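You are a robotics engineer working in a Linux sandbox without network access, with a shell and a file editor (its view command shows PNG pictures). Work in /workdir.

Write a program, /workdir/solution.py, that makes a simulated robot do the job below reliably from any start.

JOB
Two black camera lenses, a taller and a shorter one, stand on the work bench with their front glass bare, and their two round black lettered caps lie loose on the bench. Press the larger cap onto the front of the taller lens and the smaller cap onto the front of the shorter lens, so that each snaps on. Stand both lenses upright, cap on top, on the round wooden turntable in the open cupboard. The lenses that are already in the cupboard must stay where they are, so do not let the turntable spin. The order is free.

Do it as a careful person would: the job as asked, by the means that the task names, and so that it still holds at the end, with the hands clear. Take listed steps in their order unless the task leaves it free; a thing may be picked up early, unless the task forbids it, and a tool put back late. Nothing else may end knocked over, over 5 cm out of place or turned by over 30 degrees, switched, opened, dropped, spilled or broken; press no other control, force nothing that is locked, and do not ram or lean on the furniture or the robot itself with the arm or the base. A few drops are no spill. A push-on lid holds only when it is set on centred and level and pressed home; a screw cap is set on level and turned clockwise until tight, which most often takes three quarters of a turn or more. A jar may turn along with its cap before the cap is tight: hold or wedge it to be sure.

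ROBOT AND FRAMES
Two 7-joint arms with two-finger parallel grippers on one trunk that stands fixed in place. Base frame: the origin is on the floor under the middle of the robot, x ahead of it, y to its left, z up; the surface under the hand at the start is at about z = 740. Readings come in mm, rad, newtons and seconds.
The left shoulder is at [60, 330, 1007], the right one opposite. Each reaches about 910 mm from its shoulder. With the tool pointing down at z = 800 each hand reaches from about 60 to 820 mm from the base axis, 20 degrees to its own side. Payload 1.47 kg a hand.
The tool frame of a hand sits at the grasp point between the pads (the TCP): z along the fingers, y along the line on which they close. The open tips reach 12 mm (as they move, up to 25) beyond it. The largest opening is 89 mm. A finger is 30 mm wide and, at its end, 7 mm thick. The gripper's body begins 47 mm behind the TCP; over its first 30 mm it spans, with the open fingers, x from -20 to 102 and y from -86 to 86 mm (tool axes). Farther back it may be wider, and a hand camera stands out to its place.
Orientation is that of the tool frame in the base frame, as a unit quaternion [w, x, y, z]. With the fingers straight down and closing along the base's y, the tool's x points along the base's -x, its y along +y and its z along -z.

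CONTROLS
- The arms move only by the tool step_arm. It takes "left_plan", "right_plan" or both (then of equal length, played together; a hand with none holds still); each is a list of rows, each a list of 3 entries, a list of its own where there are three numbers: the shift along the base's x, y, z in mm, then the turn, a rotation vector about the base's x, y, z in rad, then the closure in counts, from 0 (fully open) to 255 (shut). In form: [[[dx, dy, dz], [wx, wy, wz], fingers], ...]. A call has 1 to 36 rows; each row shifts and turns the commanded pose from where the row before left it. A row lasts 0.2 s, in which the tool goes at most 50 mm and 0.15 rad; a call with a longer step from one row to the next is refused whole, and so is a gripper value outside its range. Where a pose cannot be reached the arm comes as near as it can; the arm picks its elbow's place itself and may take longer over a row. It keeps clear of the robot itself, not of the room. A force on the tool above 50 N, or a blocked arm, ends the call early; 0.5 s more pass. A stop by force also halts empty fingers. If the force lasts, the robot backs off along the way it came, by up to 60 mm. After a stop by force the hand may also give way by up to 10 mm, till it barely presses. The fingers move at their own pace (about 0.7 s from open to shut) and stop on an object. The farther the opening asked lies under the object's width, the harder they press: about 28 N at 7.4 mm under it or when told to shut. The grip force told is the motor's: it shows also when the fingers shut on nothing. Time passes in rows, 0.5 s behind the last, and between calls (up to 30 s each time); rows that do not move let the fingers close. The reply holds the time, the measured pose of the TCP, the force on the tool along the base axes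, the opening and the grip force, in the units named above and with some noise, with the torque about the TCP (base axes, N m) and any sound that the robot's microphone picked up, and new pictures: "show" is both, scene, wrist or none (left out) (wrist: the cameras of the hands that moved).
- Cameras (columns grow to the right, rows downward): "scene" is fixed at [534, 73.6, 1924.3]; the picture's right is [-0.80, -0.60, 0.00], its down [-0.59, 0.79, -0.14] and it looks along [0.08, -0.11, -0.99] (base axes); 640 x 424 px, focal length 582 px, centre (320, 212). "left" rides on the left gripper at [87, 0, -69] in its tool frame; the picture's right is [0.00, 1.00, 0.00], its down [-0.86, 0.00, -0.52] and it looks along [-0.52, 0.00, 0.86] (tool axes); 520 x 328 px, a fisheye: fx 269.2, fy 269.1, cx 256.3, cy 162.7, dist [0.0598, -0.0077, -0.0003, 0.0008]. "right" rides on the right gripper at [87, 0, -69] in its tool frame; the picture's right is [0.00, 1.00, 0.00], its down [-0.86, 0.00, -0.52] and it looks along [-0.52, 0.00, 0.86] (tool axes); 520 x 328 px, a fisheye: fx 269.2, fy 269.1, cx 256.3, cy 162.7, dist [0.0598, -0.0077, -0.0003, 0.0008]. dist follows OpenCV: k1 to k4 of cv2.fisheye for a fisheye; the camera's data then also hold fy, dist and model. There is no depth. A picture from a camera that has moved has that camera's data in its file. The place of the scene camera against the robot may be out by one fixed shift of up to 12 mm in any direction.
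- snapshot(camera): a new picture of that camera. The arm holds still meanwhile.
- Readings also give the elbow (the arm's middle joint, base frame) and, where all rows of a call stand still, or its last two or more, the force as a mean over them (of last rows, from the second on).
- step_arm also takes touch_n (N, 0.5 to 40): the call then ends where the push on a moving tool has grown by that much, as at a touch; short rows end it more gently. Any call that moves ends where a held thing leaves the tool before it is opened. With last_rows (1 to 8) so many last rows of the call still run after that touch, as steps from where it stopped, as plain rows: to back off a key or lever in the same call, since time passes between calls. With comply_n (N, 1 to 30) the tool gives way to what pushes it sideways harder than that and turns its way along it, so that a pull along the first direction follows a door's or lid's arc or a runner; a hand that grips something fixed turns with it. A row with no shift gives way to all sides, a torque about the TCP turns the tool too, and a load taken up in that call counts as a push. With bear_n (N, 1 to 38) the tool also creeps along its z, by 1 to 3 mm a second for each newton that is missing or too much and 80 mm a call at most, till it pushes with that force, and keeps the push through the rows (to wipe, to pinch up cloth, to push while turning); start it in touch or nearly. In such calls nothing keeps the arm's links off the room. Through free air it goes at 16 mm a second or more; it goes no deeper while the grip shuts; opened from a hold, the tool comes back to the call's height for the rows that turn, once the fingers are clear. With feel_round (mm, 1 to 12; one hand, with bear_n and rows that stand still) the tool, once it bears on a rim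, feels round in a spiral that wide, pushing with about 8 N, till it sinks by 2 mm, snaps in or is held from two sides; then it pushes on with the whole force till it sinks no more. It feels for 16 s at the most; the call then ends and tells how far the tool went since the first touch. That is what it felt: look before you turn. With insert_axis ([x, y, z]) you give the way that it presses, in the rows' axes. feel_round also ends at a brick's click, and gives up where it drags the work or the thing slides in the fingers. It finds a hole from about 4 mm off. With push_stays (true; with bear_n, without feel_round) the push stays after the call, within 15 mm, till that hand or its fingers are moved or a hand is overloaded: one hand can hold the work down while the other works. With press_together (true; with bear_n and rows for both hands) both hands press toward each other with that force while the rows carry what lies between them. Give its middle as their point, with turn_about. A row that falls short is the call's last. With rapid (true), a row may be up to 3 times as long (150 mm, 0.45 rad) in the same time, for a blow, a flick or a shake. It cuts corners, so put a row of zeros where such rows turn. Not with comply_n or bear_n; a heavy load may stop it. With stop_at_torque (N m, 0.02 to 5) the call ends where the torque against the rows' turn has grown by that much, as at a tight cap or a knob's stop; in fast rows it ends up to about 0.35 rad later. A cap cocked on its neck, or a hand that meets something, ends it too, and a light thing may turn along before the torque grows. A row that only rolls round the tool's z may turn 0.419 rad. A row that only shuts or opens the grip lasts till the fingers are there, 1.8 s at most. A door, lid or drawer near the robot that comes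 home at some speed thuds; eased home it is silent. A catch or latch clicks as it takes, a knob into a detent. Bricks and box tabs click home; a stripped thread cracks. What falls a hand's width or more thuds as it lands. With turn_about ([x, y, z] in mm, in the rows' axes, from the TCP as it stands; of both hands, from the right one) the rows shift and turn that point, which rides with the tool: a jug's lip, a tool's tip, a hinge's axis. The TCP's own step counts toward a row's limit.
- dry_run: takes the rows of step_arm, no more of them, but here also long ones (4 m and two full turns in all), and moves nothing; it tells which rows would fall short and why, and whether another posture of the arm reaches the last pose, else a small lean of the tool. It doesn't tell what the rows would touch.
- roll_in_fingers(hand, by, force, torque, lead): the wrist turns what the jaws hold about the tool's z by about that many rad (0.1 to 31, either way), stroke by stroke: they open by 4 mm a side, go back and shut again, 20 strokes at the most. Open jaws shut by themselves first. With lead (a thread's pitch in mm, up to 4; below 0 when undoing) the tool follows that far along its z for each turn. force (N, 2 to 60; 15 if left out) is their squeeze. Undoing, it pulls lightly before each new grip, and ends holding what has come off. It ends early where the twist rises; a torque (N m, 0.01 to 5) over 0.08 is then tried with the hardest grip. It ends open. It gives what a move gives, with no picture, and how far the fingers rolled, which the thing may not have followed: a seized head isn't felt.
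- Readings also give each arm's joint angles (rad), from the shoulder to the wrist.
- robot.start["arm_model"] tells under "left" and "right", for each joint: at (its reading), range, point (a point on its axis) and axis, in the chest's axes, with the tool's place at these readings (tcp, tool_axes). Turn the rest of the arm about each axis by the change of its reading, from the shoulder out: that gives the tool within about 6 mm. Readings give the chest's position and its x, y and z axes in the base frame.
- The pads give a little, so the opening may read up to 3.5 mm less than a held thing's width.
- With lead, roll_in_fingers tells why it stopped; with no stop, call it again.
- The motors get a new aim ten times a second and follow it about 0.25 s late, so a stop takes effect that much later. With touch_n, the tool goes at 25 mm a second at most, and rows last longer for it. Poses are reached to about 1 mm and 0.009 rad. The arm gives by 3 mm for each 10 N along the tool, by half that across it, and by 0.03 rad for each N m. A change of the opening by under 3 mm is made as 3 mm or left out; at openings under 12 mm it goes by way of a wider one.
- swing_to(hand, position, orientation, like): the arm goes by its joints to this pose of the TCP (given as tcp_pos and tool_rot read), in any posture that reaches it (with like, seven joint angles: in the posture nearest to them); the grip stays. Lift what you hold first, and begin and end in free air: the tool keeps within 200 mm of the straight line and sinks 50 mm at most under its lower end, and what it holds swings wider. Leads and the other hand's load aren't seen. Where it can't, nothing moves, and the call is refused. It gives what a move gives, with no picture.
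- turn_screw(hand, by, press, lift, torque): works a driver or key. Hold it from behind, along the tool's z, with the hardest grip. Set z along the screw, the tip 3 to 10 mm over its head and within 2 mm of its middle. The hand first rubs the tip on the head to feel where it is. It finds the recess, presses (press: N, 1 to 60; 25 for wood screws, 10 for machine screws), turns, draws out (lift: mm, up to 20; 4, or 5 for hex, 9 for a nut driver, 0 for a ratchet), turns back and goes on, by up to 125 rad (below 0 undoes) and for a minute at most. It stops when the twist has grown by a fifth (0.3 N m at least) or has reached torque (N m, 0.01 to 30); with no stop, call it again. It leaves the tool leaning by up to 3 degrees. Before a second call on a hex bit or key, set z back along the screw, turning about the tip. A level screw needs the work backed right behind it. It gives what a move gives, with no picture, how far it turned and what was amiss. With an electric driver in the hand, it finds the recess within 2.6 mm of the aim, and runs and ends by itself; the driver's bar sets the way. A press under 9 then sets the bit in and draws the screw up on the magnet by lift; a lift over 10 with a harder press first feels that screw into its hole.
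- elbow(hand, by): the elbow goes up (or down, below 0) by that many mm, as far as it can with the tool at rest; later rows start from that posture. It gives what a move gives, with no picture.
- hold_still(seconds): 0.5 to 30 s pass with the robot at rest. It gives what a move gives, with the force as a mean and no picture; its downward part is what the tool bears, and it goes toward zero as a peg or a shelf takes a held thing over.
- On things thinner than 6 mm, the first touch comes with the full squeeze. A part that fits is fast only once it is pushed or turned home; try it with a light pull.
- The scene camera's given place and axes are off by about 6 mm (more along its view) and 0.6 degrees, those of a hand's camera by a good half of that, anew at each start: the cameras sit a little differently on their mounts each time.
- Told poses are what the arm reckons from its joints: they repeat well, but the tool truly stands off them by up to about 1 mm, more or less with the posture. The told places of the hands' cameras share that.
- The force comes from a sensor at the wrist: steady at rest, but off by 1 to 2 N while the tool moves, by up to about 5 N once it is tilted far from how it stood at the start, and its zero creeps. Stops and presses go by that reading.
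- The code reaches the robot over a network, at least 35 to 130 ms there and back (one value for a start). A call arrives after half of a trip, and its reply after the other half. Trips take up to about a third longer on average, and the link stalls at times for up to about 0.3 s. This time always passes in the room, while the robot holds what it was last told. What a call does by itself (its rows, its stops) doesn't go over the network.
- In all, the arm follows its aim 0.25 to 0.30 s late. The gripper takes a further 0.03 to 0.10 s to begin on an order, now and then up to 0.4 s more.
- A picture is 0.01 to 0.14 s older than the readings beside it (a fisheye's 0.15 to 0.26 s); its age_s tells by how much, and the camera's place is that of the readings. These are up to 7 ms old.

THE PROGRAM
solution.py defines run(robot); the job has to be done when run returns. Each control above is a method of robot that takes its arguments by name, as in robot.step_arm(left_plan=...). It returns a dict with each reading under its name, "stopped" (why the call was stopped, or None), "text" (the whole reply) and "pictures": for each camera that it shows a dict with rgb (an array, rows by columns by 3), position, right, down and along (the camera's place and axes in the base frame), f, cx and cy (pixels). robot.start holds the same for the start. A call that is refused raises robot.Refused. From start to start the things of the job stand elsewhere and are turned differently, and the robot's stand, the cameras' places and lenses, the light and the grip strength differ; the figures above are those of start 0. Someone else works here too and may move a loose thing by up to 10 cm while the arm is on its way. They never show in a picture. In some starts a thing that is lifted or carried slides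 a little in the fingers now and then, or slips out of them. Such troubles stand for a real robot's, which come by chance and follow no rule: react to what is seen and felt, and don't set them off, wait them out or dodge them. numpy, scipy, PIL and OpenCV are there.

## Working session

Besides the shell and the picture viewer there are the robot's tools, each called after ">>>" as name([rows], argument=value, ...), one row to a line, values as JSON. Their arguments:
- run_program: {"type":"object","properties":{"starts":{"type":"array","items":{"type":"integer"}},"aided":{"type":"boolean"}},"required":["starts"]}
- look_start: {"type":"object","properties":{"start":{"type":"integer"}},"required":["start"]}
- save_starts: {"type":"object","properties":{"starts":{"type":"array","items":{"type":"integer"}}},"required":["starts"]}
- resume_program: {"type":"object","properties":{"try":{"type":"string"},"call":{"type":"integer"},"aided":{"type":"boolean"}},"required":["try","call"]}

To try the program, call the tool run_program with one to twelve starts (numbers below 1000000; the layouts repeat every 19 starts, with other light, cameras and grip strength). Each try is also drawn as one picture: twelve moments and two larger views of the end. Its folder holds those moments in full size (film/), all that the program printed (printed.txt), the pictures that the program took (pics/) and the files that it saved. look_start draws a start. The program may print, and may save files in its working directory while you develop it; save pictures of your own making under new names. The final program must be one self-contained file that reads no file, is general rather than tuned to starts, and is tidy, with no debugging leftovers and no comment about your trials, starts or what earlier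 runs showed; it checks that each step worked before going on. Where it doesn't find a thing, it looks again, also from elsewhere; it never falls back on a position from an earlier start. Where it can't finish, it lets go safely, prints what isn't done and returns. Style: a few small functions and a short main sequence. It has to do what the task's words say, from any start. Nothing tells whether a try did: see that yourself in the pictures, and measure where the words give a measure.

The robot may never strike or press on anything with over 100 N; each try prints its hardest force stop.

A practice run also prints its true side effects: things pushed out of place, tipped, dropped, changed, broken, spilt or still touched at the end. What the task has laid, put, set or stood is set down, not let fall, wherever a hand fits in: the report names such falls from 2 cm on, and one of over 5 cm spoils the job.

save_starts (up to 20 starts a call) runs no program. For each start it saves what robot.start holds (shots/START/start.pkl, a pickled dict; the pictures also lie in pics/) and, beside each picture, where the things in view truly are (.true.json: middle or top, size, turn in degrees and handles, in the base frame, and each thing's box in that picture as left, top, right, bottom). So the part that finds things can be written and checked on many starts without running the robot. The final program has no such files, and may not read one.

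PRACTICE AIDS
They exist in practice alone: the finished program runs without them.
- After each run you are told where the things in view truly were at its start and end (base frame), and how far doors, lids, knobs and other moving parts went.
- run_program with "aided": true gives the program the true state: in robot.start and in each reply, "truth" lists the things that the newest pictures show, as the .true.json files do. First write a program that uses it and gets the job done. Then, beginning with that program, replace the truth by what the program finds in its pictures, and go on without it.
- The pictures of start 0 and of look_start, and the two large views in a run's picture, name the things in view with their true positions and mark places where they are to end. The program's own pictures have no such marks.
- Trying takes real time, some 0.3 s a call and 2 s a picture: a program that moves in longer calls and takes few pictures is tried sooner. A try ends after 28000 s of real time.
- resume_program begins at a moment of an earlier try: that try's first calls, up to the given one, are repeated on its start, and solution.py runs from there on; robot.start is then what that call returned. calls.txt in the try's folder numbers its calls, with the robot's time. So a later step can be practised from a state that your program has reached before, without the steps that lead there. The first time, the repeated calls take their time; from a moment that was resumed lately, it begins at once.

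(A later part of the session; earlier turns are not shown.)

View /workdir/pics/sc0.png

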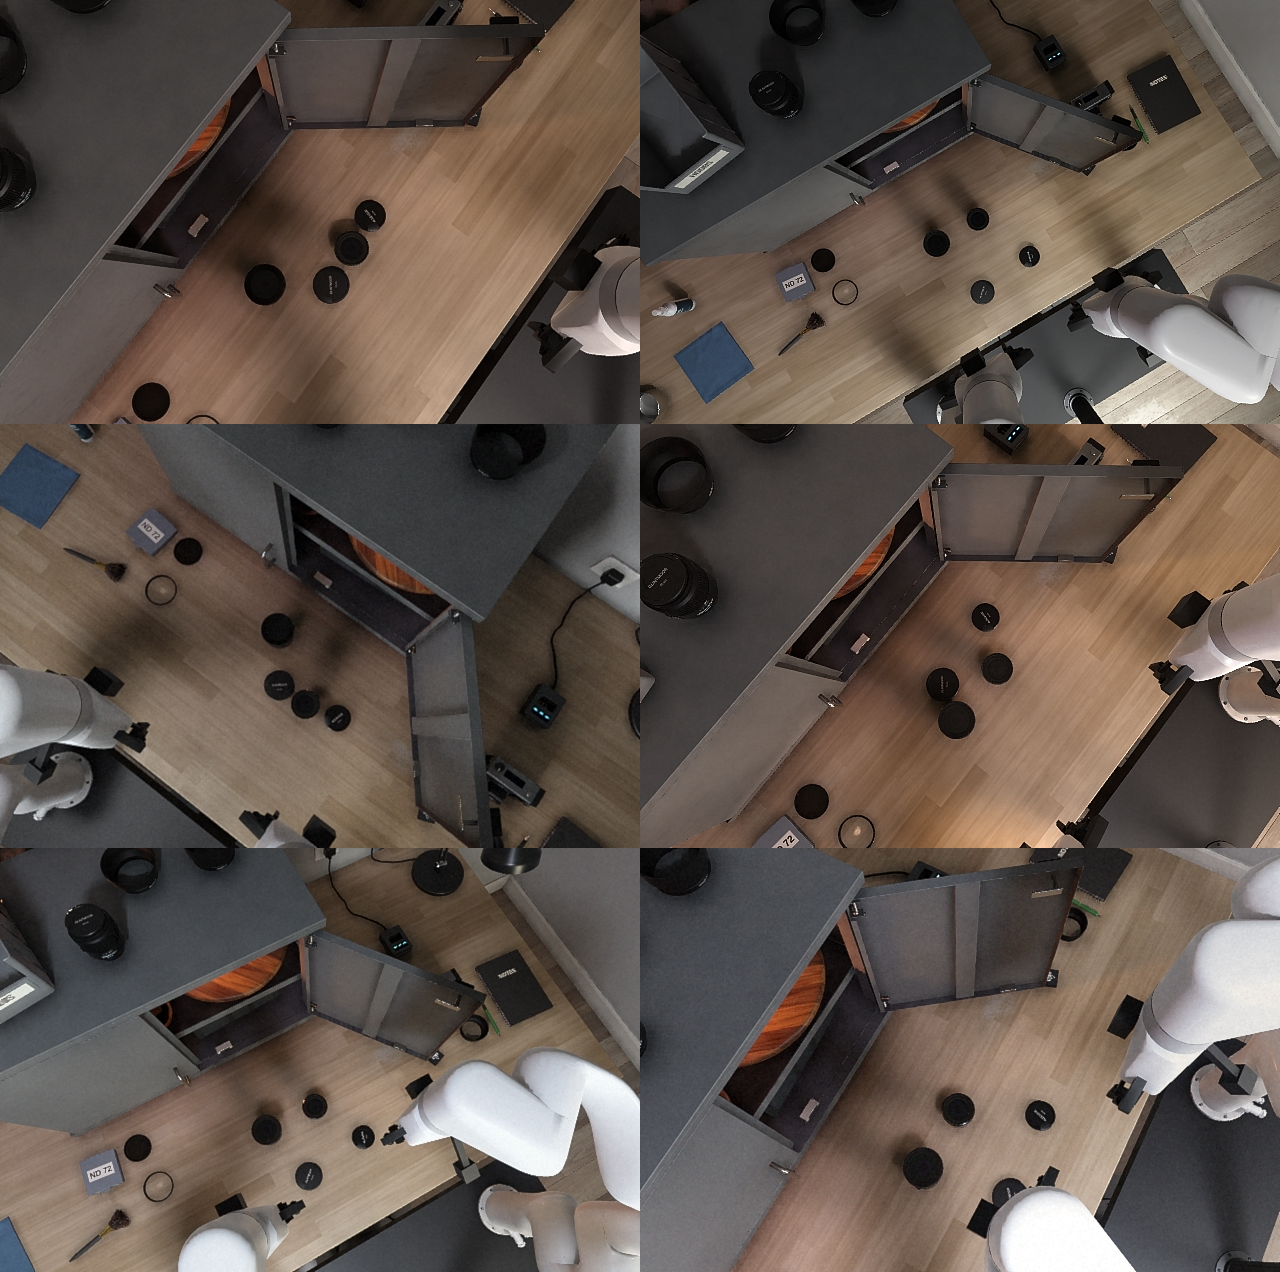

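View /workdir/pics/sc6.png

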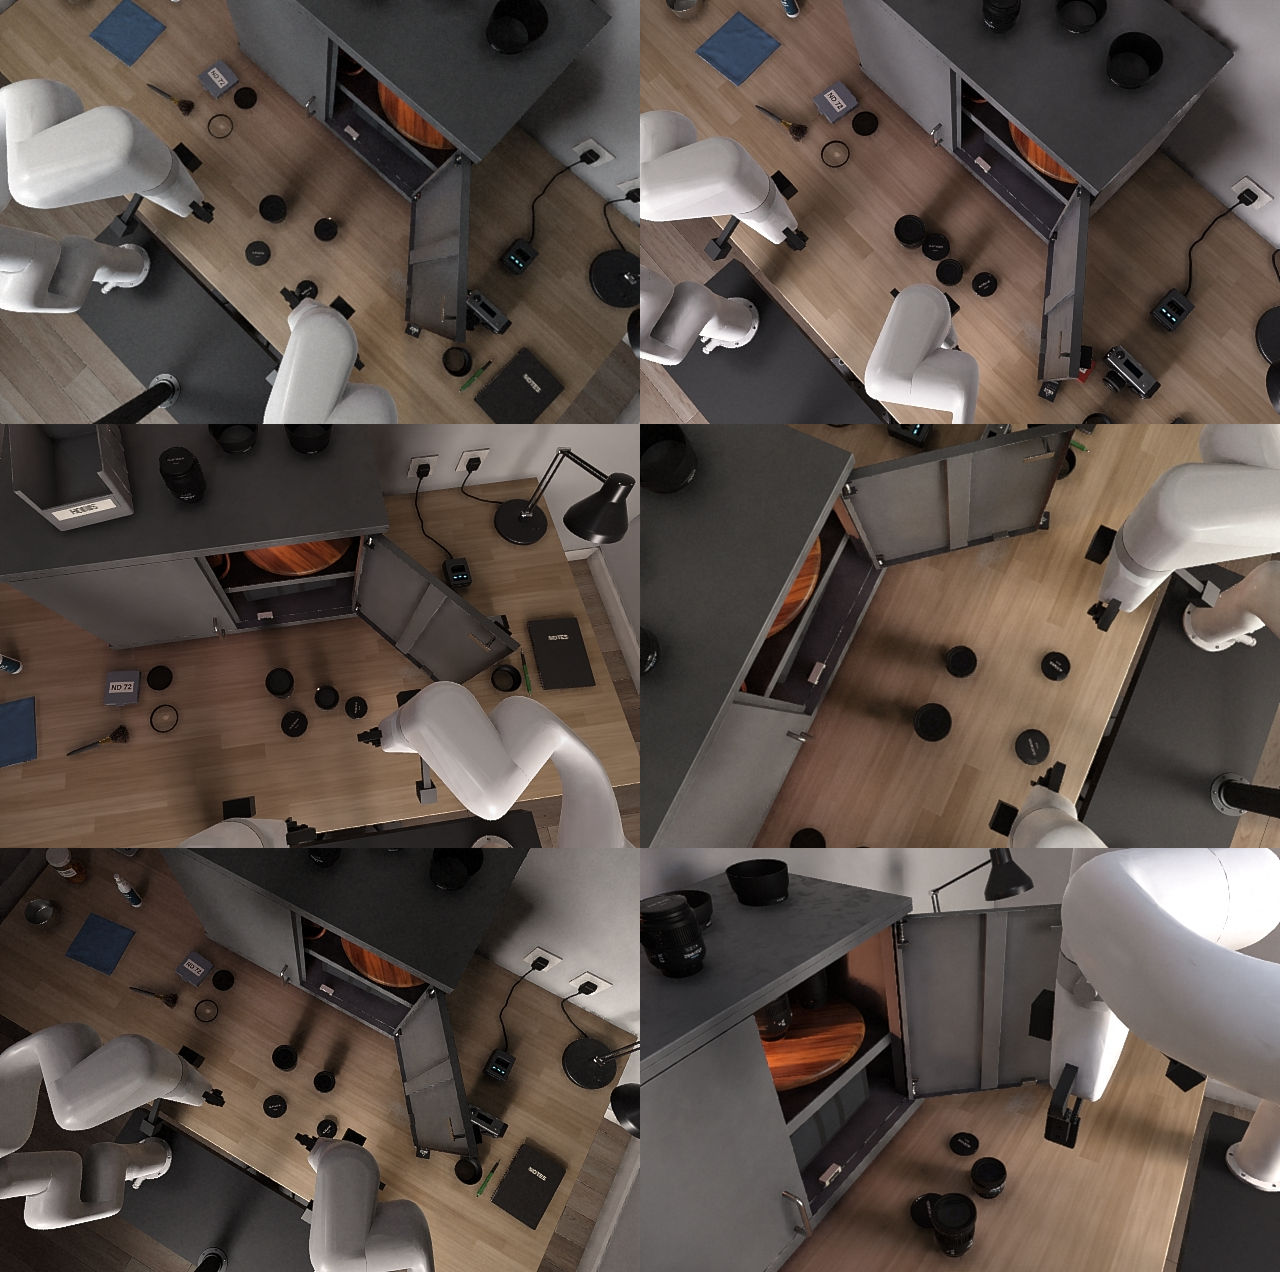

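View /workdir/pics/sc12.png

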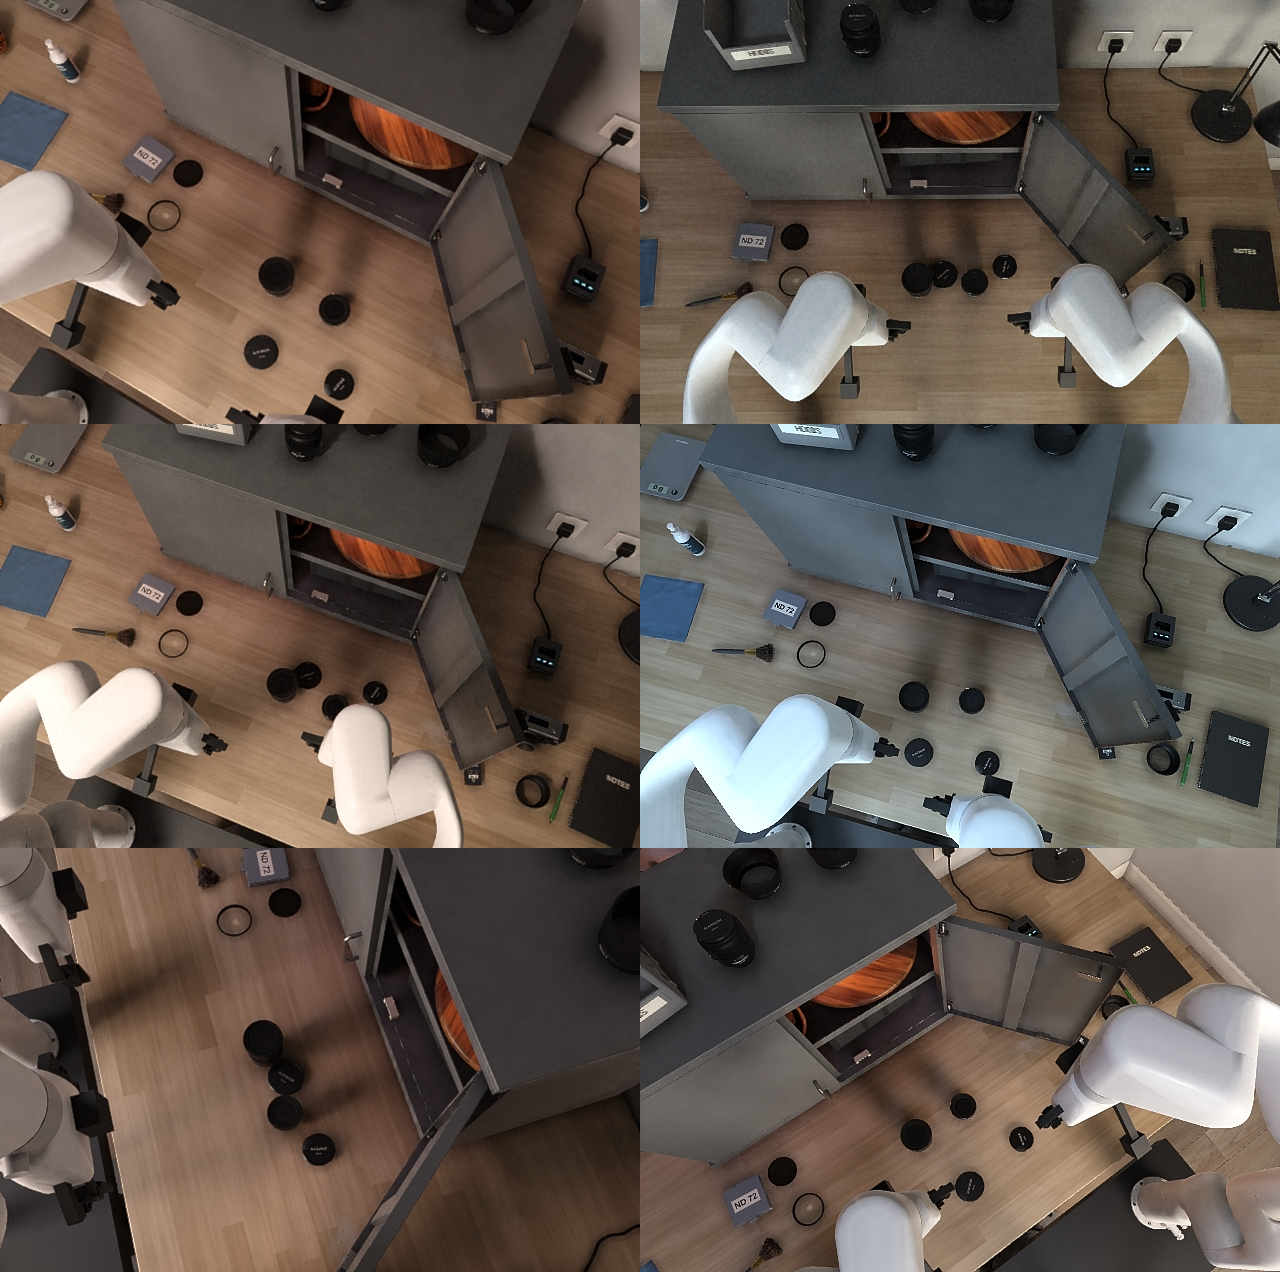

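```bash
cd /workdir; cat shots/15/pics/000_*.true.json; echo; cat shots/8/pics/000_*.true.json
```

```text
{"time_s": 0.0, "things": [{"name": "ultra-wide lens", "centre": [530.0, -20.0, 771.0], "size": [67.0, 67.0, 52.0], "yaw": -90.0, "tilt": 0, "foot_top_z": [745.0, 797.0], "box": [156, 133, 190, 169]}, {"name": "wide-angle lens", "centre": [496.0, 123.0, 792.0], "size": [78.0, 78.0, 94.0], "yaw": -82.0, "tilt": 0, "foot_top_z": [744.0, 839.0], "box": [219, 116, 263, 168]}, {"name": "turntable platter", "top": [991.0, 1.0, 983.0], "size": [300.0, 300.0], "yaw": -90.0}, {"name": "cupboard wing latch", "centre": [540.0, -345.0, 1172.0], "handles": [[547.0, -358.0, 1172.0]], "moves": "turns", "axis": [-0.62, 0.79, 0.0], "pivot": [536.0, -344.0, 1172.0], "now": 90.0, "shut_open": [0.0, 90.0], "box": [-54, 288, -44, 304]}, {"name": "wide-angle lens focus ring", "centre": [496.0, 123.0, 804.0], "handles": [[496.0, 123.0, 804.0]], "moves": "turns", "axis": [0.0, 0.0, -1.0], "pivot": [496.0, 123.0, 804.0], "now": 0.0, "shut_open": [0.0, 120.0], "box": [223, 121, 260, 137]}, {"name": "wide-angle lens front cap", "centre": [368.0, 80.0, 744.0], "size": [74.0, 74.0, 8.0], "yaw": -90.0, "tilt": 0, "foot_top_z": [740.0, 748.0], "box": [197, 47, 239, 87]}]}{"time_s": 0.0, "things": [{"name": "ultra-wide lens", "centre": [530.0, -20.0, 771.0], "size": [67.0, 67.0, 52.0], "yaw": -90.0, "tilt": 0, "foot_top_z": [745.0, 797.0], "box": [267, 138, 297, 169]}, {"name": "wide-angle lens", "centre": [496.0, 123.0, 792.0], "size": [78.0, 78.0, 94.0], "yaw": -82.0, "tilt": 0, "foot_top_z": [744.0, 839.0], "box": [327, 124, 367, 168]}, {"name": "turntable platter", "top": [991.0, 1.0, 983.0], "size": [300.0, 300.0], "yaw": -90.0}, {"name": "cupboard wing latch", "centre": [540.0, -345.0, 1172.0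], "handles": [[547.0, -358.0, 1172.0]], "moves": "turns", "axis": [-0.62, 0.79, 0.0], "pivot": [536.0, -344.0, 1172.0], "now": 90.0, "shut_open": [0.0, 90.0], "box": [65, 282, 84, 301]}, {"name": "wide-angle lens focus ring", "centre": [496.0, 123.0, 804.0], "handles": [[496.0, 123.0, 804.0]], "moves": "turns", "axis": [0.0, 0.0, -1.0], "pivot": [496.0, 123.0, 804.0], "now": 0.0, "shut_open": [0.0, 120.0], "box": [329, 129, 359, 151]}, {"name": "wide-angle lens front cap", "centre": [368.0, 80.0, 744.0], "size": [74.0, 74.0, 8.0], "yaw": -90.0, "tilt": 0, "foot_top_z": [740.0, 748.0], "box": [311, 66, 346, 99]}]}{"time_s": 0.0, "things": [{"name": "ultra-wide lens", "centre": [530.0, -20.0, 771.0], "size": [67.0, 67.0, 52.0], "yaw": -90.0, "tilt": 0, "foot_top_z": [745.0, 797.0], "box": [319, 264, 345, 290]}, {"name": "wide-angle lens", "centre": [496.0, 123.0, 792.0], "size": [78.0, 78.0, 94.0], "yaw": -82.0, "tilt": 0, "foot_top_z": [744.0, 839.0], "box": [259, 257, 290, 290]}, {"name": "turntable platter", "top": [991.0, 1.0, 983.0], "size": [300.0, 300.0], "yaw": -90.0}, {"name": "cupboard wing latch", "centre": [540.0, -345.0, 1172.0], "handles": [[547.0, -358.0, 1172.0]], "moves": "turns", "axis": [-0.62, 0.79, 0.0], "pivot": [536.0, -344.0, 1172.0], "now": 90.0, "shut_open": [0.0, 90.0], "box": [492, 276, 540, 304]}, {"name": "wide-angle lens focus ring", "centre": [496.0, 123.0, 804.0], "handles": [[496.0, 123.0, 804.0]], "moves": "turns", "axis": [0.0, 0.0, -1.0], "pivot": [496.0, 123.0, 804.0], "now": 0.0, "shut_open": [0.0, 120.0]}, {"name": "wide-angle lens front cap", "centre": [368.0, 80.0, 744.0], "size": [74.0, 74.0, 8.0], "yaw": -90.0, "tilt": 0, "foot_top_z": [740.0, 748.0], "box": [264, 314, 294, 343]}]}
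{"time_s": 0.0, "things": [{"name": "ultra-wide lens", "centre": [530.0, 30.0, 771.0], "size": [67.0, 67.0, 52.0], "yaw": -90.0, "tilt": 0, "foot_top_z": [745.0, 797.0], "box": [183, 148, 211, 176]}, {"name": "wide-angle lens", "centre": [583.0, 151.0, 792.0], "size": [78.0, 78.0, 94.0], "yaw": 2.0, "tilt": 0, "foot_top_z": [744.0, 839.0], "box": [229, 164, 261, 206]}, {"name": "turntable platter", "top": [991.0, 51.0, 983.0], "size": [300.0, 300.0], "yaw": -90.0}, {"name": "cupboard wing latch", "centre": [540.0, -295.0, 1172.0], "handles": [[547.0, -308.0, 1172.0]], "moves": "turns", "axis": [-0.62, 0.79, 0.0], "pivot": [536.0, -294.0, 1172.0], "now": 90.0, "shut_open": [0.0, 90.0]}, {"name": "right cupboard door", "centre": [646.0, -205.0, 990.0], "handles": [[557.0, -320.0, 842.0]], "moves": "turns", "axis": [0.0, 0.0, 1.0], "pivot": [778.0, -95.0, 780.0], "now": 128.0, "shut_open": [0.0, 128.0], "box": [-1, 149, 183, 361]}, {"name": "ultra-wide lens focus ring", "centre": [530.0, 30.0, 787.0], "handles": [[530.0, 30.0, 787.0]], "moves": "turns", "axis": [0.0, 0.0, -1.0], "pivot": [530.0, 30.0, 787.0], "now": 0.0, "shut_open": [0.0, 120.0], "box": [183, 150, 211, 173]}]}{"time_s": 0.0, "things": [{"name": "ultra-wide lens", "centre": [530.0, 30.0, 771.0], "size": [67.0, 67.0, 52.0], "yaw": -90.0, "tilt": 0, "foot_top_z": [745.0, 797.0], "box": [292, 118, 327, 155]}, {"name": "wide-angle lens", "centre": [583.0, 151.0, 792.0], "size": [78.0, 78.0, 94.0], "yaw": 2.0, "tilt": 0, "foot_top_z": [744.0, 839.0], "box": [343, 141, 387, 190]}, {"name": "turntable platter", "top": [991.0, 51.0, 983.0], "size": [300.0, 300.0], "yaw": -90.0}, {"name": "cupboard wing latch", "centre": [540.0, -295.0, 1172.0], "handles": [[547.0, -308.0, 1172.0]], "moves": "turns", "axis": [-0.62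, 0.79, 0.0], "pivot": [536.0, -294.0, 1172.0], "now": 90.0, "shut_open": [0.0, 90.0]}, {"name": "right cupboard door", "centre": [646.0, -205.0, 990.0], "handles": [[557.0, -320.0, 842.0]], "moves": "turns", "axis": [0.0, 0.0, 1.0], "pivot": [778.0, -95.0, 780.0], "now": 128.0, "shut_open": [0.0, 128.0], "box": [-30, 121, 254, 387]}, {"name": "ultra-wide lens focus ring", "centre": [530.0, 30.0, 787.0], "handles": [[530.0, 30.0, 787.0]], "moves": "turns", "axis": [0.0, 0.0, -1.0], "pivot": [530.0, 30.0, 787.0], "now": 0.0, "shut_open": [0.0, 120.0], "box": [292, 121, 327, 147]}]}{"time_s": 0.0, "things": [{"name": "ultra-wide lens", "centre": [530.0, 30.0, 771.0], "size": [67.0, 67.0, 52.0], "yaw": -90.0, "tilt": 0, "foot_top_z": [745.0, 797.0], "box": [315, 262, 339, 287]}, {"name": "wide-angle lens", "centre": [583.0, 151.0, 792.0], "size": [78.0, 78.0, 94.0], "yaw": 2.0, "tilt": 0, "foot_top_z": [744.0, 839.0], "box": [265, 244, 295, 275]}, {"name": "turntable platter", "top": [991.0, 51.0, 983.0], "size": [300.0, 300.0], "yaw": -90.0}, {"name": "cupboard wing latch", "centre": [540.0, -295.0, 1172.0], "handles": [[547.0, -308.0, 1172.0]], "moves": "turns", "axis": [-0.62, 0.79, 0.0], "pivot": [536.0, -294.0, 1172.0], "now": 90.0, "shut_open": [0.0, 90.0], "box": [467, 197, 512, 228]}, {"name": "right cupboard door", "centre": [646.0, -205.0, 990.0], "handles": [[557.0, -320.0, 842.0]], "moves": "turns", "axis": [0.0, 0.0, 1.0], "pivot": [778.0, -95.0, 780.0], "now": 128.0, "shut_open": [0.0, 128.0], "box": [352, 109, 521, 261]}, {"name": "ultra-wide lens focus ring", "centre": [530.0, 30.0, 787.0], "handles": [[530.0, 30.0, 787.0]], "moves": "turns", "axis": [0.0, 0.0, -1.0], "pivot": [530.0, 30.0, 787.0], "now": 0.0, "shut_open": [0.0, 120.0]}]}
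```

```bash
cd /workdir; mkdir -p dev; cat > dev/kin.py <<'E'
import numpy as np,pickle
from scipy.spatial.transform import Rotation as Rot
from scipy.optimize import least_squares
S=pickle.load(open('/workdir/shots/0/start.pkl','rb'))
def fk(h,q,all=False):
    m=S['arm_model'][h]; R=np.eye(3); t=np.array(S['chest position'],float); pts=[]
    for a,p,q0,qi in zip(m['axis'],m['point'],m['at'],q):
        a=np.array(a);p=np.array(p); pts.append(R@p+t)
        r=Rot.from_rotvec(a/np.linalg.norm(a)*(qi-q0)).as_matrix()
        t=t+R@(p-r@p); R=R@r
    P=R@np.array(m['tcp'])+t; T=R@np.array(m['tool_axes']).T
    return (P,T,np.array(pts)) if all else (P,T)
def ori(yaw,pitch):
    # tool z heads along yaw, pitched down by pitch; camera above/ahead
    y,p=np.radians([yaw,pitch])
    z=np.array([np.cos(y)*np.cos(p),np.sin(y)*np.cos(p),-np.sin(p)])
    x=np.array([np.cos(y)*np.sin(p),np.sin(y)*np.sin(p),np.cos(p)])
    return np.c_[x,np.cross(z,x),z]
def ik(h,P,T,q0,w=0.02):
    m=S['arm_model'][h]; lo,hi=np.array(m['range']).T
    def f(q):
        p,t=fk(h,q); return np.r_[p-P,300*Rot.from_matrix(t@T.T).as_rotvec(),w*(q-q0)]
    r=least_squares(f,np.clip(q0,lo+.01,hi-.01),bounds=(lo,hi),max_nfev=60)
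    return r.x,np.linalg.norm(r.fun[:6])
if __name__=='__main__':
    np.set_printoptions(precision=2,suppress=True,linewidth=200)
    for h in ['left','right']:
        print(fk(h,np.zeros(7),True))
E
python3 dev/kin.py
```

```text
(array([ -41.08,  329.91, 1889.49]), array([[-1., -0., -0.],
       [ 0., -1.,  0.],
       [-0.,  0.,  1.]]), array([[  59.9 ,  329.8 , 1007.2 ],
       [  59.9 ,  329.8 , 1007.2 ],
       [  59.9 ,  329.81, 1300.17],
       [ 112.38,  329.76, 1300.23],
       [  34.82,  329.81, 1642.72],
       [  34.82,  329.81, 1642.72],
       [ -41.15,  329.84, 1739.79]]))
(array([ -40.99, -330.25, 1889.44]), array([[-1., -0., -0.],
       [ 0., -1.,  0.],
       [-0.,  0.,  1.]]), array([[  59.9 , -330.2 , 1007.2 ],
       [  59.9 , -330.2 , 1007.2 ],
       [  59.91, -330.15, 1300.24],
       [ 112.44, -330.19, 1300.21],
       [  34.94, -330.14, 1642.65],
       [  34.94, -330.14, 1642.65],
       [ -41.01, -330.17, 1739.64]]))
```

```bash
cd /workdir; cat > dev/base.py <<'E'
import numpy as np
from scipy.spatial.transform import Rotation as Rot
np.set_printoptions(precision=2,suppress=True,linewidth=200)
def ori(yaw,pitch):
    y,p=np.radians([yaw,pitch])
    z=np.array([np.cos(y)*np.cos(p),np.sin(y)*np.cos(p),-np.sin(p)])
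    x=np.array([np.cos(y)*np.sin(p),np.sin(y)*np.sin(p),np.cos(p)])
    return Rot.from_matrix(np.c_[x,np.cross(z,x),z])
class Arm:
    def __init__(s,robot,h):
        s.robot,s.h,s.r,s.g=robot,h,robot.start,0
    @property
    def p(s): return np.array(s.r[s.h+'_tcp_pos'])
    @property
    def R(s): return Rot.from_quat(s.r[s.h+'_tool_rot'],scalar_first=True)
    def go(s,p=None,R=None,g=None,v=45,w=.14,still=0,**k):
        if g is not None: s.g=g
        d=np.zeros(3) if p is None else np.array(p,float)-s.p
        t=np.zeros(3) if R is None else (R*s.R.inv()).as_rotvec()
        n=int(max(1,np.ceil(np.linalg.norm(d)/v),np.ceil(np.linalg.norm(t)/w)))
        rows=[[list(d/n),list(t/n),s.g]]*n+[[[0,0,0],[0,0,0],s.g]]*still
        s.r=s.robot.step_arm(**{s.h+'_plan':rows},**k); s.log(); return s.r
    def swing(s,p,R,**k):
        s.r=s.robot.swing_to(hand=s.h,position=list(p),orientation=list(R.as_quat(scalar_first=True)),**k); s.log(); return s.r
    def log(s):
        r,h=s.r,s.h
        print(r['t'],h,s.p,'F',r[h+'_wrist_force'],'op',r[h+'_opening'],r[h+'_grip_force'],'q',r[h+'_joint angles'],r['stopped'])
    def snap(s,c=None): return s.robot.snapshot(camera=c or s.h)
E
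cat dev/base.py > solution.py; cat >> solution.py <<'E'
def run(robot):
    L,R=Arm(robot,'left'),Arm(robot,'right')
    r=R.go([250,-330,1280]); print(r['text'])
    L.go([400,150,1150],ori(90,90)); L.go(None,ori(0,90)); L.snap()
    for p,y,pi in [([560,100,1080],-15,0),([600,0,1080],0,-10),([680,40,1060],-10,0),([650,150,1100],-30,0),([600,60,960],-10,-25)]:
        L.go(p,ori(y,pi),still=2); r=L.snap()
        for t in r.get('truth',[]): print('    ',t)
    print(r['text']); print(r.keys())
    L.snap('scene')
E
```

```text
(no output)
```

>>> run_program(starts=[0], aided=true)

```text
start 0: the program ran to its end; ended at 12 s after 15 calls; force stops 0; side effects: none; picture: runs/002_start0/film.png
truly, at the start (base frame, mm): ultra-wide lens middle [530.0, -20.0, 771.0], turned -90.0 degrees; wide-angle lens middle [619.0, 135.0, 792.0], turned -96.0 degrees; turntable platter top [991.0, 1.0, 983.0], turned -90.0 degrees; cupboard wing latch middle [540.0, -345.0, 1172.0], turned to 90.0 degrees (shut 0.0, open 90.0)
truly, at the end (base frame, mm): ultra-wide lens middle [530.0, -20.0, 771.0], turned -90.0 degrees; wide-angle lens middle [619.0, 135.0, 792.0], turned -96.0 degrees; turntable platter top [991.0, 1.0, 983.0], turned -90.0 degrees; cupboard wing latch middle [540.0, -345.0, 1172.0], turned to 90.0 degrees (shut 0.0, open 90.0); wide-angle lens focus ring middle [619.0, 135.0, 804.0], turned to 0.0 degrees (shut 0.0, open 120.0); ultra-wide lens focus ring middle [530.0, -20.0, 787.0], turned to 0.0 degrees (shut 0.0, open 120.0); wide-angle lens front cap middle [519.0, 60.0, 744.0], turned -90.0 degrees; ultra-wide lens aperture ring middle [530.0, -20.0, 760.0], turned to 0.0 degrees (shut 0.0, open 51.0)
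truly, parts that move: cupboard wing latch turns from 0 (shut) to 90 (open) degrees: 90 at the start, 90 to 90 on the way, 90 at the end; wide-angle lens focus ring turns from 0 (shut) to 120 (open) degrees: 0 at the start, 0 to 0 on the way, 0 at the end; ultra-wide lens focus ring turns from 0 (shut) to 120 (open) degrees: 0 at the start, 0 to 0 on the way, 0 at the end; ultra-wide lens aperture ring turns from 0 (shut) to 51 (open) degrees: 0 at the start, 0 to 0 on the way, 0 at the end
 {'name': 'wide-angle lens focus ring', 'centre': [619.0, 135.0, 804.0], 'handles': [[619.0, 135.0, 804.0]], 'moves': 'turns', 'axis': [0.0, 0.0, -1.0], 'pivot': [619.0, 135.0, 804.0], 'now': 0.0, 'shut_open': [0.0, 120.0]}
     {'name': 'ultra-wide lens focus ring', 'centre': [530.0, -20.0, 787.0], 'handles': [[530.0, -20.0, 787.0]], 'moves': 'turns', 'axis': [0.0, 0.0, -1.0], 'pivot': [530.0, -20.0, 787.0], 'now': 0.0, 'shut_open': [0.0, 120.0]}
     {'name': 'wide-angle lens front cap', 'centre': [519.0, 60.0, 744.0], 'size': [74.0, 74.0, 8.0], 'yaw': -90.0, 'tilt': 0, 'foot_top_z': [740.0, 748.0]}
     {'name': 'ultra-wide lens aperture ring', 'centre': [530.0, -20.0, 760.0], 'handles': [[530.0, -20.0, 760.0]], 'moves': 'turns', 'axis': [0.0, 0.0, -1.0], 'pivot': [530.0, -20.0, 760.0], 'now': 0.0, 'shut_open': [0.0, 51.0]}
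11.5 left [ 400.4  150.2 1150.7] F [0.1, 0.0, 0.0] op 89.0 0.0 q [2.986, -1.501, -0.403, 1.614, -1.297, 2.719, -3.06] None
     {'name': 'ultra-wide lens', 'centre': [530.0, -20.0, 771.0], 'size': [67.0, 67.0, 52.0], 'yaw': -90.0, 'tilt': 0, 'foot_top_z': [745.0, 797.0]}
     {'name': 'wide-angle lens', 'centre': [619.0, 135.0, 792.0], 'size': [78.0, 78.0, 94.0], 'yaw': -96.0, 'tilt': 0, 'foot_top_z': [744.0, 839.0]}
     {'name': 'turntable platter', 'top': [991.0, 1.0, 983.0], 'size': [300.0, 300.0], 'yaw': -90.0}
     {'name': 'cupboard wing latch', 'centre': [540.0, -345.0, 1172.0], 'handles': [[547.0, -358.0, 1172.0]], 'moves': 'turns', 'axis': [-0.62, 0.79, 0.0], 'pivot': [536.0, -344.0, 1172.0], 'now': 90.0, 'shut_open': [0.0, 90.0]}
     {'name': 'wide-angle lens focus ring', 'centre': [619.0, 135.0, 804.0], 'handles': [[619.0, 135.0, 804.0]], 'moves': 'turns', 'axis': [0.0, 0.0, -1.0], 'pivot': [619.0, 135.0, 804.0], 'now': 0.0, 'shut_open': [0.0, 120.0]}
     {'name': 'ultra-wide lens focus ring', 'centre': [530.0, -20.0, 787.0], 'handles': [[530.0, -20.0, 787.0]], 'moves': 'turns', 'axis': [0.0, 0.0, -1.0], 'pivot': [530.0, -20.0, 787.0], 'now': 0.0, 'shut_open': [0.0, 120.0]}
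     {'name': 'wide-angle lens front cap', 'centre': [519.0, 60.0, 744.0], 'size': [74.0, 74.0, 8.0], 'yaw': -90.0, 'tilt': 0, 'foot_top_z': [740.0, 748.0]}
     {'name': 'ultra-wide lens aperture ring', 'centre': [530.0, -20.0, 760.0], 'handles': [[530.0, -20.0, 760.0]], 'moves': 'turns', 'axis': [0.0, 0.0, -1.0], 'pivot': [530.0, -20.0, 760.0], 'now': 0.0, 'shut_open': [0.0, 51.0]}
taken
dict_keys(['stopped', 'text', 'taken', 'truth', 'pictures'])
```

```bash
cd /workdir; ls runs/002_start0 runs/002_start0/*/; grep -v "'name'" runs/002_start0/printed.txt; cat runs/002_start0/calls.txt | cut -c1-300
```

```text
runs/002_start0:
calls.txt
film
film.png
pics
printed.txt
solution.py

runs/002_start0/film/:
00_0s.png
01_0s.png
02_6s.png
03_6s.png
04_6s.png
05_11s.png
06_11s.png
07_12s.png
08_12s.png
09_12s.png
10_12s.png
11_12s.png

runs/002_start0/pics/:
000_left.json
000_left.png
000_right.json
000_right.png
000_scene.json
000_scene.png
005_left.json
005_left.png
007_left.json
007_left.png
009_left.json
009_left.png
011_left.json
011_left.png
013_left.json
013_left.png
016_left.json
016_left.png
017_scene.json
017_scene.png
2.6 right [ 251.1 -328.7 1280.9] F [0.0, -0.1, 0.1] op 89.0 0.2 q [0.656, -0.674, -0.237, 1.609, -0.182, 2.185, -2.777] None
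t: 2.6
left_tcp_pos: [337.9, 198.2, 1216.5]
left_tool_rot: [0.0, 0.0, 1.0, -0.001]
left_wrist_force: [0.1, -0.2, 0.1]
left_wrist_torque: [0.02, 0.02, 0.0]
left_opening: 89.0
left_grip_force: 0.0
left_joint angles: [0.773, -0.452, -0.208, 1.728, -0.094, 1.855, -2.583]
left_elbow: [8.8, 394.9, 1293.0]
right_tcp_pos: [251.1, -328.7, 1280.9]
right_tool_rot: [0.0, 0.0, 1.0, 0.0]
right_wrist_force: [0.0, -0.1, 0.1]
right_wrist_torque: [0.03, -0.01, 0.01]
right_opening: 89.0
right_grip_force: 0.2
right_joint angles: [0.656, -0.674, -0.237, 1.609, -0.182, 2.185, -2.777]
right_elbow: [-45.8, -426.9, 1268.0]
right joints allow a turn about the tool's z of: [6.283, -1.571]
chest position: [-0.1, -0.2, 1007.2]
chest axes: [[1.0, 0.0, 0.0], [0.0, 1.0, 0.0], [0.0, 0.0, 1.0]]
5.6 left [ 400.4  149.8 1150.1] F [-0.2, 0.4, 0.3] op 89.0 0.0 q [2.916, -1.471, -0.464, 1.627, -1.255, 2.651, -3.061] None
6.5 left [ 400.3  149.8 1150.5] F [0.4, -0.2, -0.5] op 89.0 0.2 q [2.986, -1.501, -0.403, 1.614, -1.297, 2.719, -3.06] None
7.5 left [ 400.4  150.2 1150.8] F [0.2, 0.2, 0.1] op 89.0 0.0 q [2.986, -1.499, -0.403, 1.614, -1.297, 2.719, -3.06] None
8.5 left [ 400.4  150.2 1150.7] F [0.3, 0.0, 0.0] op 89.0 0.1 q [2.986, -1.501, -0.403, 1.614, -1.297, 2.719, -3.06] None
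9.5 left [ 400.4  150.2 1150.7] F [0.3, 0.1, 0.0] op 89.0 0.1 q [2.986, -1.501, -0.403, 1.614, -1.297, 2.719, -3.06] None
10.4 left [ 400.4  150.2 1150.7] F [0.1, -0.1, 0.0] op 89.0 0.0 q [2.986, -1.501, -0.403, 1.614, -1.297, 2.719, -3.06] None
11.5 left [ 400.4  150.2 1150.7] F [0.1, 0.0, 0.0] op 89.0 0.0 q [2.986, -1.501, -0.403, 1.614, -1.297, 2.719, -3.06] None
taken
dict_keys(['stopped', 'text', 'taken', 'truth', 'pictures'])
1 2.6 s step_arm
2 5.6 s step_arm
3 6.5 s step_arm
4 6.6 s snapshot
5 7.5 s step_arm
6 7.6 s snapshot
7 8.5 s step_arm
8 8.6 s snapshot
9 9.5 s step_arm
10 9.6 s snapshot
11 10.4 s step_arm
12 10.6 s snapshot
13 11.5 s step_arm
14 11.6 s snapshot
15 11.7 s snapshot
```

View /workdir/runs/002_start0/film.png

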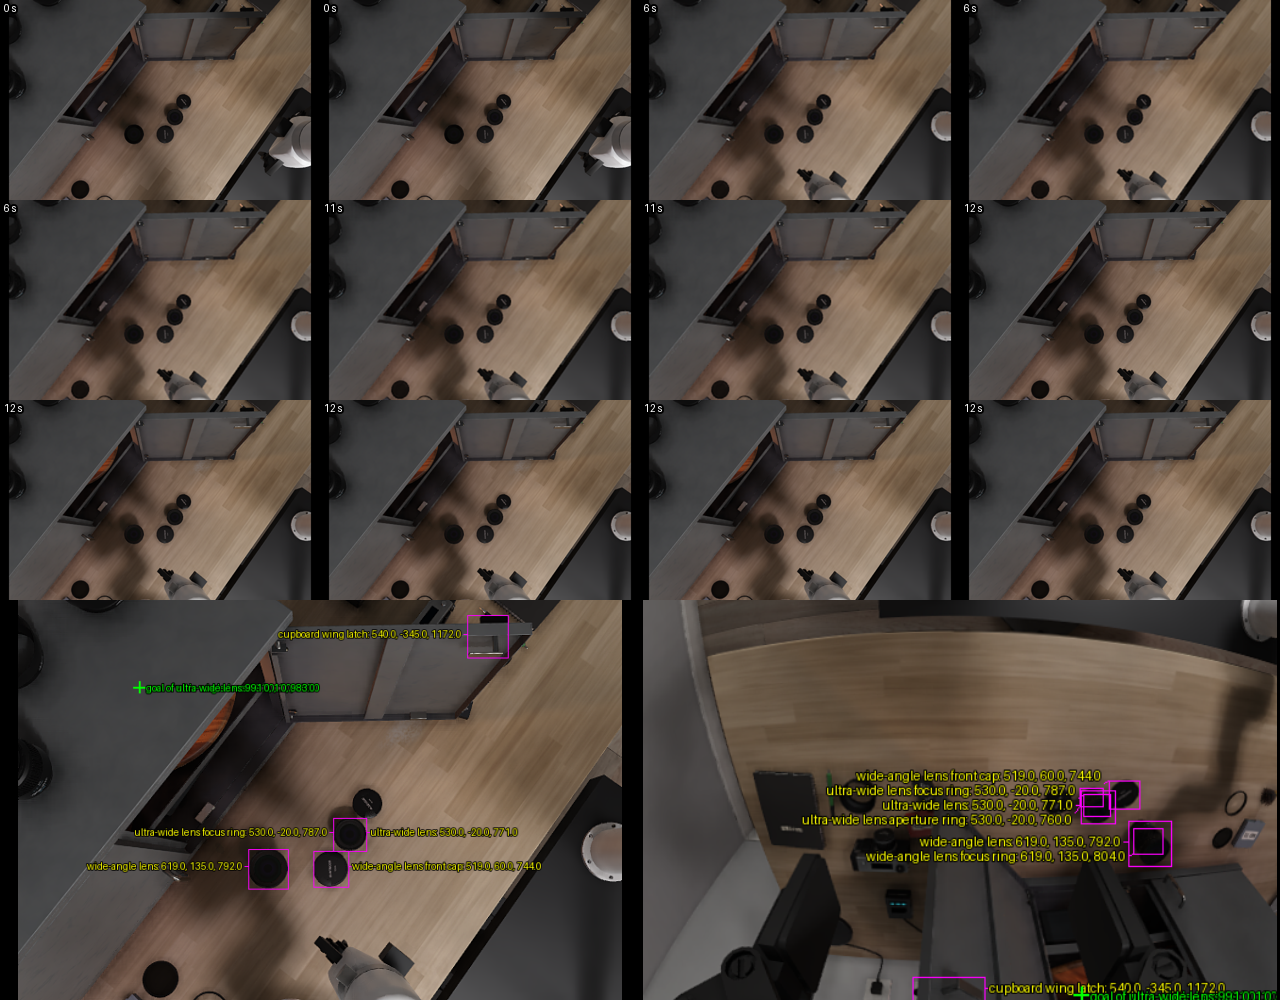

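```bash
cd /workdir; cat dev/base.py > solution.py; cat >> solution.py <<'E'
def run(robot):
    L,R=Arm(robot,'left'),Arm(robot,'right')
    r=R.go([250,-330,1280])
    L.go([400,150,1150],ori(-90,90)); L.go(None,ori(0,90)); L.snap()
    th={}
    for p,y,pi in [([620,100,1080],-15,0),([650,0,1080],-5,-10),([720,40,1060],-10,0),([690,130,1100],-30,0),([680,60,990],-10,-25),([800,40,1080],-10,10)]:
        L.go(p,ori(y,pi),still=2,touch_n=10); r=L.snap()
        for t in r.get('truth',[]): th[t['name']]=t
    for t in th.values(): print(t['name'],t.get('centre'),t.get('size'))
E
cat > dev/mont.py <<'E'
import sys,glob
from PIL import Image,ImageDraw
import numpy as np
def mont(files,out,cols=2,gamma=.6,scale=1):
    ims=[Image.open(f).convert('RGB') for f in files]
    ims=[i.resize((int(i.width*scale),int(i.height*scale)),Image.BICUBIC) for i in ims]
    w=max(i.width for i in ims);h=max(i.height for i in ims)
    M=Image.new('RGB',(w*cols,h*((len(ims)+cols-1)//cols)))
    for k,(i,f) in enumerate(zip(ims,files)):
        i=Image.fromarray((255*(np.array(i)/255.)**gamma).astype('uint8'))
        ImageDraw.Draw(i).text((2,2),f[-28:],fill=(255,255,0))
        M.paste(i,((k%cols)*w,(k//cols)*h))
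    M.save(out)
if __name__=='__main__':
    mont(sys.argv[3:],'/workdir/pics/m.png',int(sys.argv[1]),scale=float(sys.argv[2]))
E
```

```text
(no output)
```

>>> run_program(starts=[0], aided=true)

```text
start 0: the program ran to its end; ended at 49 s after 16 calls; force stops 0; side effects: none; picture: runs/003_start0/film.png
truly, at the start (base frame, mm): ultra-wide lens middle [530.0, -20.0, 771.0], turned -90.0 degrees; wide-angle lens middle [619.0, 135.0, 792.0], turned -96.0 degrees; turntable platter top [991.0, 1.0, 983.0], turned -90.0 degrees; cupboard wing latch middle [540.0, -345.0, 1172.0], turned to 90.0 degrees (shut 0.0, open 90.0)
truly, at the end (base frame, mm): ultra-wide lens middle [530.0, -20.0, 771.0], turned -90.0 degrees; wide-angle lens middle [619.0, 135.0, 792.0], turned -96.0 degrees; turntable platter top [991.0, 1.0, 983.0], turned -90.0 degrees; portrait lens focus switch middle [949.0, 29.0, 1030.0], slid to 0.0 (shut 0.0, open 5.0); portrait lens front cap middle [990.0, 15.0, 1082.0], turned -90.0 degrees; portrait lens focus ring middle [990.0, 15.0, 1059.0], turned to 0.0 degrees (shut 0.0, open 120.0); portrait lens middle [990.0, 15.0, 1034.0], turned -90.0 degrees; rear lens cap middle [990.0, 15.0, 990.0], turned -90.0 degrees; wooden turntable middle [991.0, 1.0, 973.0], turned to -0.0 degrees (shut 0.0, open 360.0); telephoto lens focus ring middle [999.0, -114.0, 1080.0], turned to 0.0 degrees (shut 0.0, open 120.0); telephoto lens middle [999.0, -114.0, 1063.0], turned -90.0 degrees; telephoto lens front cap middle [999.0, -114.0, 1141.0], turned -90.0 degrees; telephoto lens aperture ring middle [998.0, -114.0, 1004.0], turned to 0.0 degrees (shut 0.0, open 51.0); rear lens cap middle [998.0, -114.0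, 990.0], turned -90.0 degrees; reportage lens middle [900.0, 200.0, 1281.0], turned -90.0 degrees; macro lens front cap middle [1078.0, 83.0, 1073.0], turned -90.0 degrees
truly, parts that move: cupboard wing latch turns from 0 (shut) to 90 (open) degrees: 90 at the start, 90 to 90 on the way, 90 at the end; wide-angle lens focus ring turns from 0 (shut) to 120 (open) degrees: 0 at the start, 0 to 0 on the way, 0 at the end; ultra-wide lens focus ring turns from 0 (shut) to 120 (open) degrees: 0 at the start, 0 to 0 on the way, 0 at the end; ultra-wide lens aperture ring turns from 0 (shut) to 51 (open) degrees: 0 at the start, 0 to 0 on the way, 0 at the end; left cupboard door turns from 0 (shut) to 125 (open) degrees: 0 at the start, 0 to 0 on the way, 0 at the end; reportage lens focus ring turns from 0 (shut) to 120 (open) degrees: 0 at the start, 0 to 0 on the way, 0 at the end; right cupboard door turns from 0 (shut) to 128 (open) degrees: 128 at the start, 128 to 128 on the way, 128 at the end; portrait lens focus ring turns from 0 (shut) to 120 (open) degrees: 0 at the start, 0 to 0 on the way, 0 at the end
[ 400.   149.6 1150.5] F [0.4, 0.6, -0.3] op 89.0 0.0 q [0.501, -0.271, -0.01, 1.792, -0.003, 1.627, -1.079] None
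8.7 left [ 399.7  149.6 1150.2] F [0.3, 0.2, 0.0] op 89.0 0.0 q [0.3, -0.281, 0.155, 1.799, 0.035, 1.621, 0.45] None
19.3 left [ 620.9  100.8 1079.6] F [0.3, 0.3, -0.1] op 89.0 0.0 q [-1.557, -0.853, 1.721, 2.393, -0.019, -1.005, 0.848] None
24.7 left [ 650.6   -0.2 1080. ] F [-0.3, 0.2, 0.1] op 89.0 0.1 q [-1.468, -1.353, 1.749, 2.04, 0.654, -0.595, 0.775] None
29.2 left [ 719.4   40.2 1060.3] F [-0.1, 0.1, -0.3] op 89.0 0.1 q [-1.775, -1.082, 1.892, 1.941, 0.201, -0.717, 0.853] None
34.5 left [ 690.3  129.7 1099.8] F [0.3, 0.2, 0.0] op 89.0 0.0 q [-2.121, -0.801, 1.934, 2.012, -0.435, -1.234, 0.977] None
40.9 left [679.8  60.1 989.9] F [-0.1, 0.3, -0.2] op 89.0 0.2 q [-1.988, -1.361, 2.244, 1.738, 0.833, -1.271, 0.506] None
48.3 left [ 799.8   40.1 1079.9] F [0.2, 0.0, -0.2] op 89.0 0.0 q [-2.149, -0.852, 2.267, 1.58, 0.065, -0.419, 0.571] None
ultra-wide lens [530.0, -20.0, 771.0] [67.0, 67.0, 52.0]
wide-angle lens [619.0, 135.0, 792.0] [78.0, 78.0, 94.0]
turntable platter None [300.0, 300.0]
wide-angle lens focus ring [619.0, 135.0, 804.0] None
cupboard wing latch [540.0, -345.0, 1172.0] None
ultra-wide lens focus ring [530.0, -20.0, 787.0] None
shoulder strap [870.0, 307.0, 986.0] None
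left cupboard door [773.0, 389.0, 990.0] None
wide-angle lens front cap [519.0, 60.0, 744.0] [74.0, 74.0, 8.0]
reportage lens [900.0, 200.0, 1281.0] [72.0, 72.0, 82.0]
reportage lens focus ring [900.0, 200.0, 1294.0] None
right cupboard door [646.0, -255.0, 990.0] None
leather camera bag [935.0, 307.0, 1041.0] [273.0, 141.0, 182.0]
portrait lens front cap [990.0, 15.0, 1082.0] [78.0, 78.0, 8.0]
portrait lens focus ring [990.0, 15.0, 1059.0] None
portrait lens [990.0, 15.0, 1034.0] [86.0, 86.0, 93.0]
rear lens cap [998.0, -114.0, 990.0] [53.0, 52.0, 14.0]
wooden turntable [991.0, 1.0, 973.0] None
telephoto lens focus ring [999.0, -114.0, 1080.0] None
telephoto lens [999.0, -114.0, 1063.0] [80.0, 80.0, 152.0]
ultra-wide lens front cap [539.0, -100.0, 744.0] [64.0, 64.0, 8.0]
nylon gear bag [936.0, 42.0, 821.0] None
telephoto lens aperture ring [998.0, -114.0, 1004.0] None
leather bag lid [940.0, 307.0, 1150.0] None
reportage lens front cap [900.0, 200.0, 1324.0] [60.0, 60.0, 8.0]
portrait lens focus switch [949.0, 29.0, 1030.0] None
telephoto lens front cap [999.0, -114.0, 1141.0] [77.0, 77.0, 8.0]
macro lens front cap [1078.0, 83.0, 1073.0] [64.0, 64.0, 8.0]
```

```bash
cd /workdir; ls runs/003_start0/pics/*.png; python3 dev/mont.py 2 1.2 $(ls runs/003_start0/pics/*left.png | tail -6)
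```

```text
runs/003_start0/pics/000_left.png
runs/003_start0/pics/000_right.png
runs/003_start0/pics/000_scene.png
runs/003_start0/pics/005_left.png
runs/003_start0/pics/008_left.png
runs/003_start0/pics/011_left.png
runs/003_start0/pics/013_left.png
runs/003_start0/pics/016_left.png
runs/003_start0/pics/019_left.png
runs/003_start0/pics/022_left.png
```

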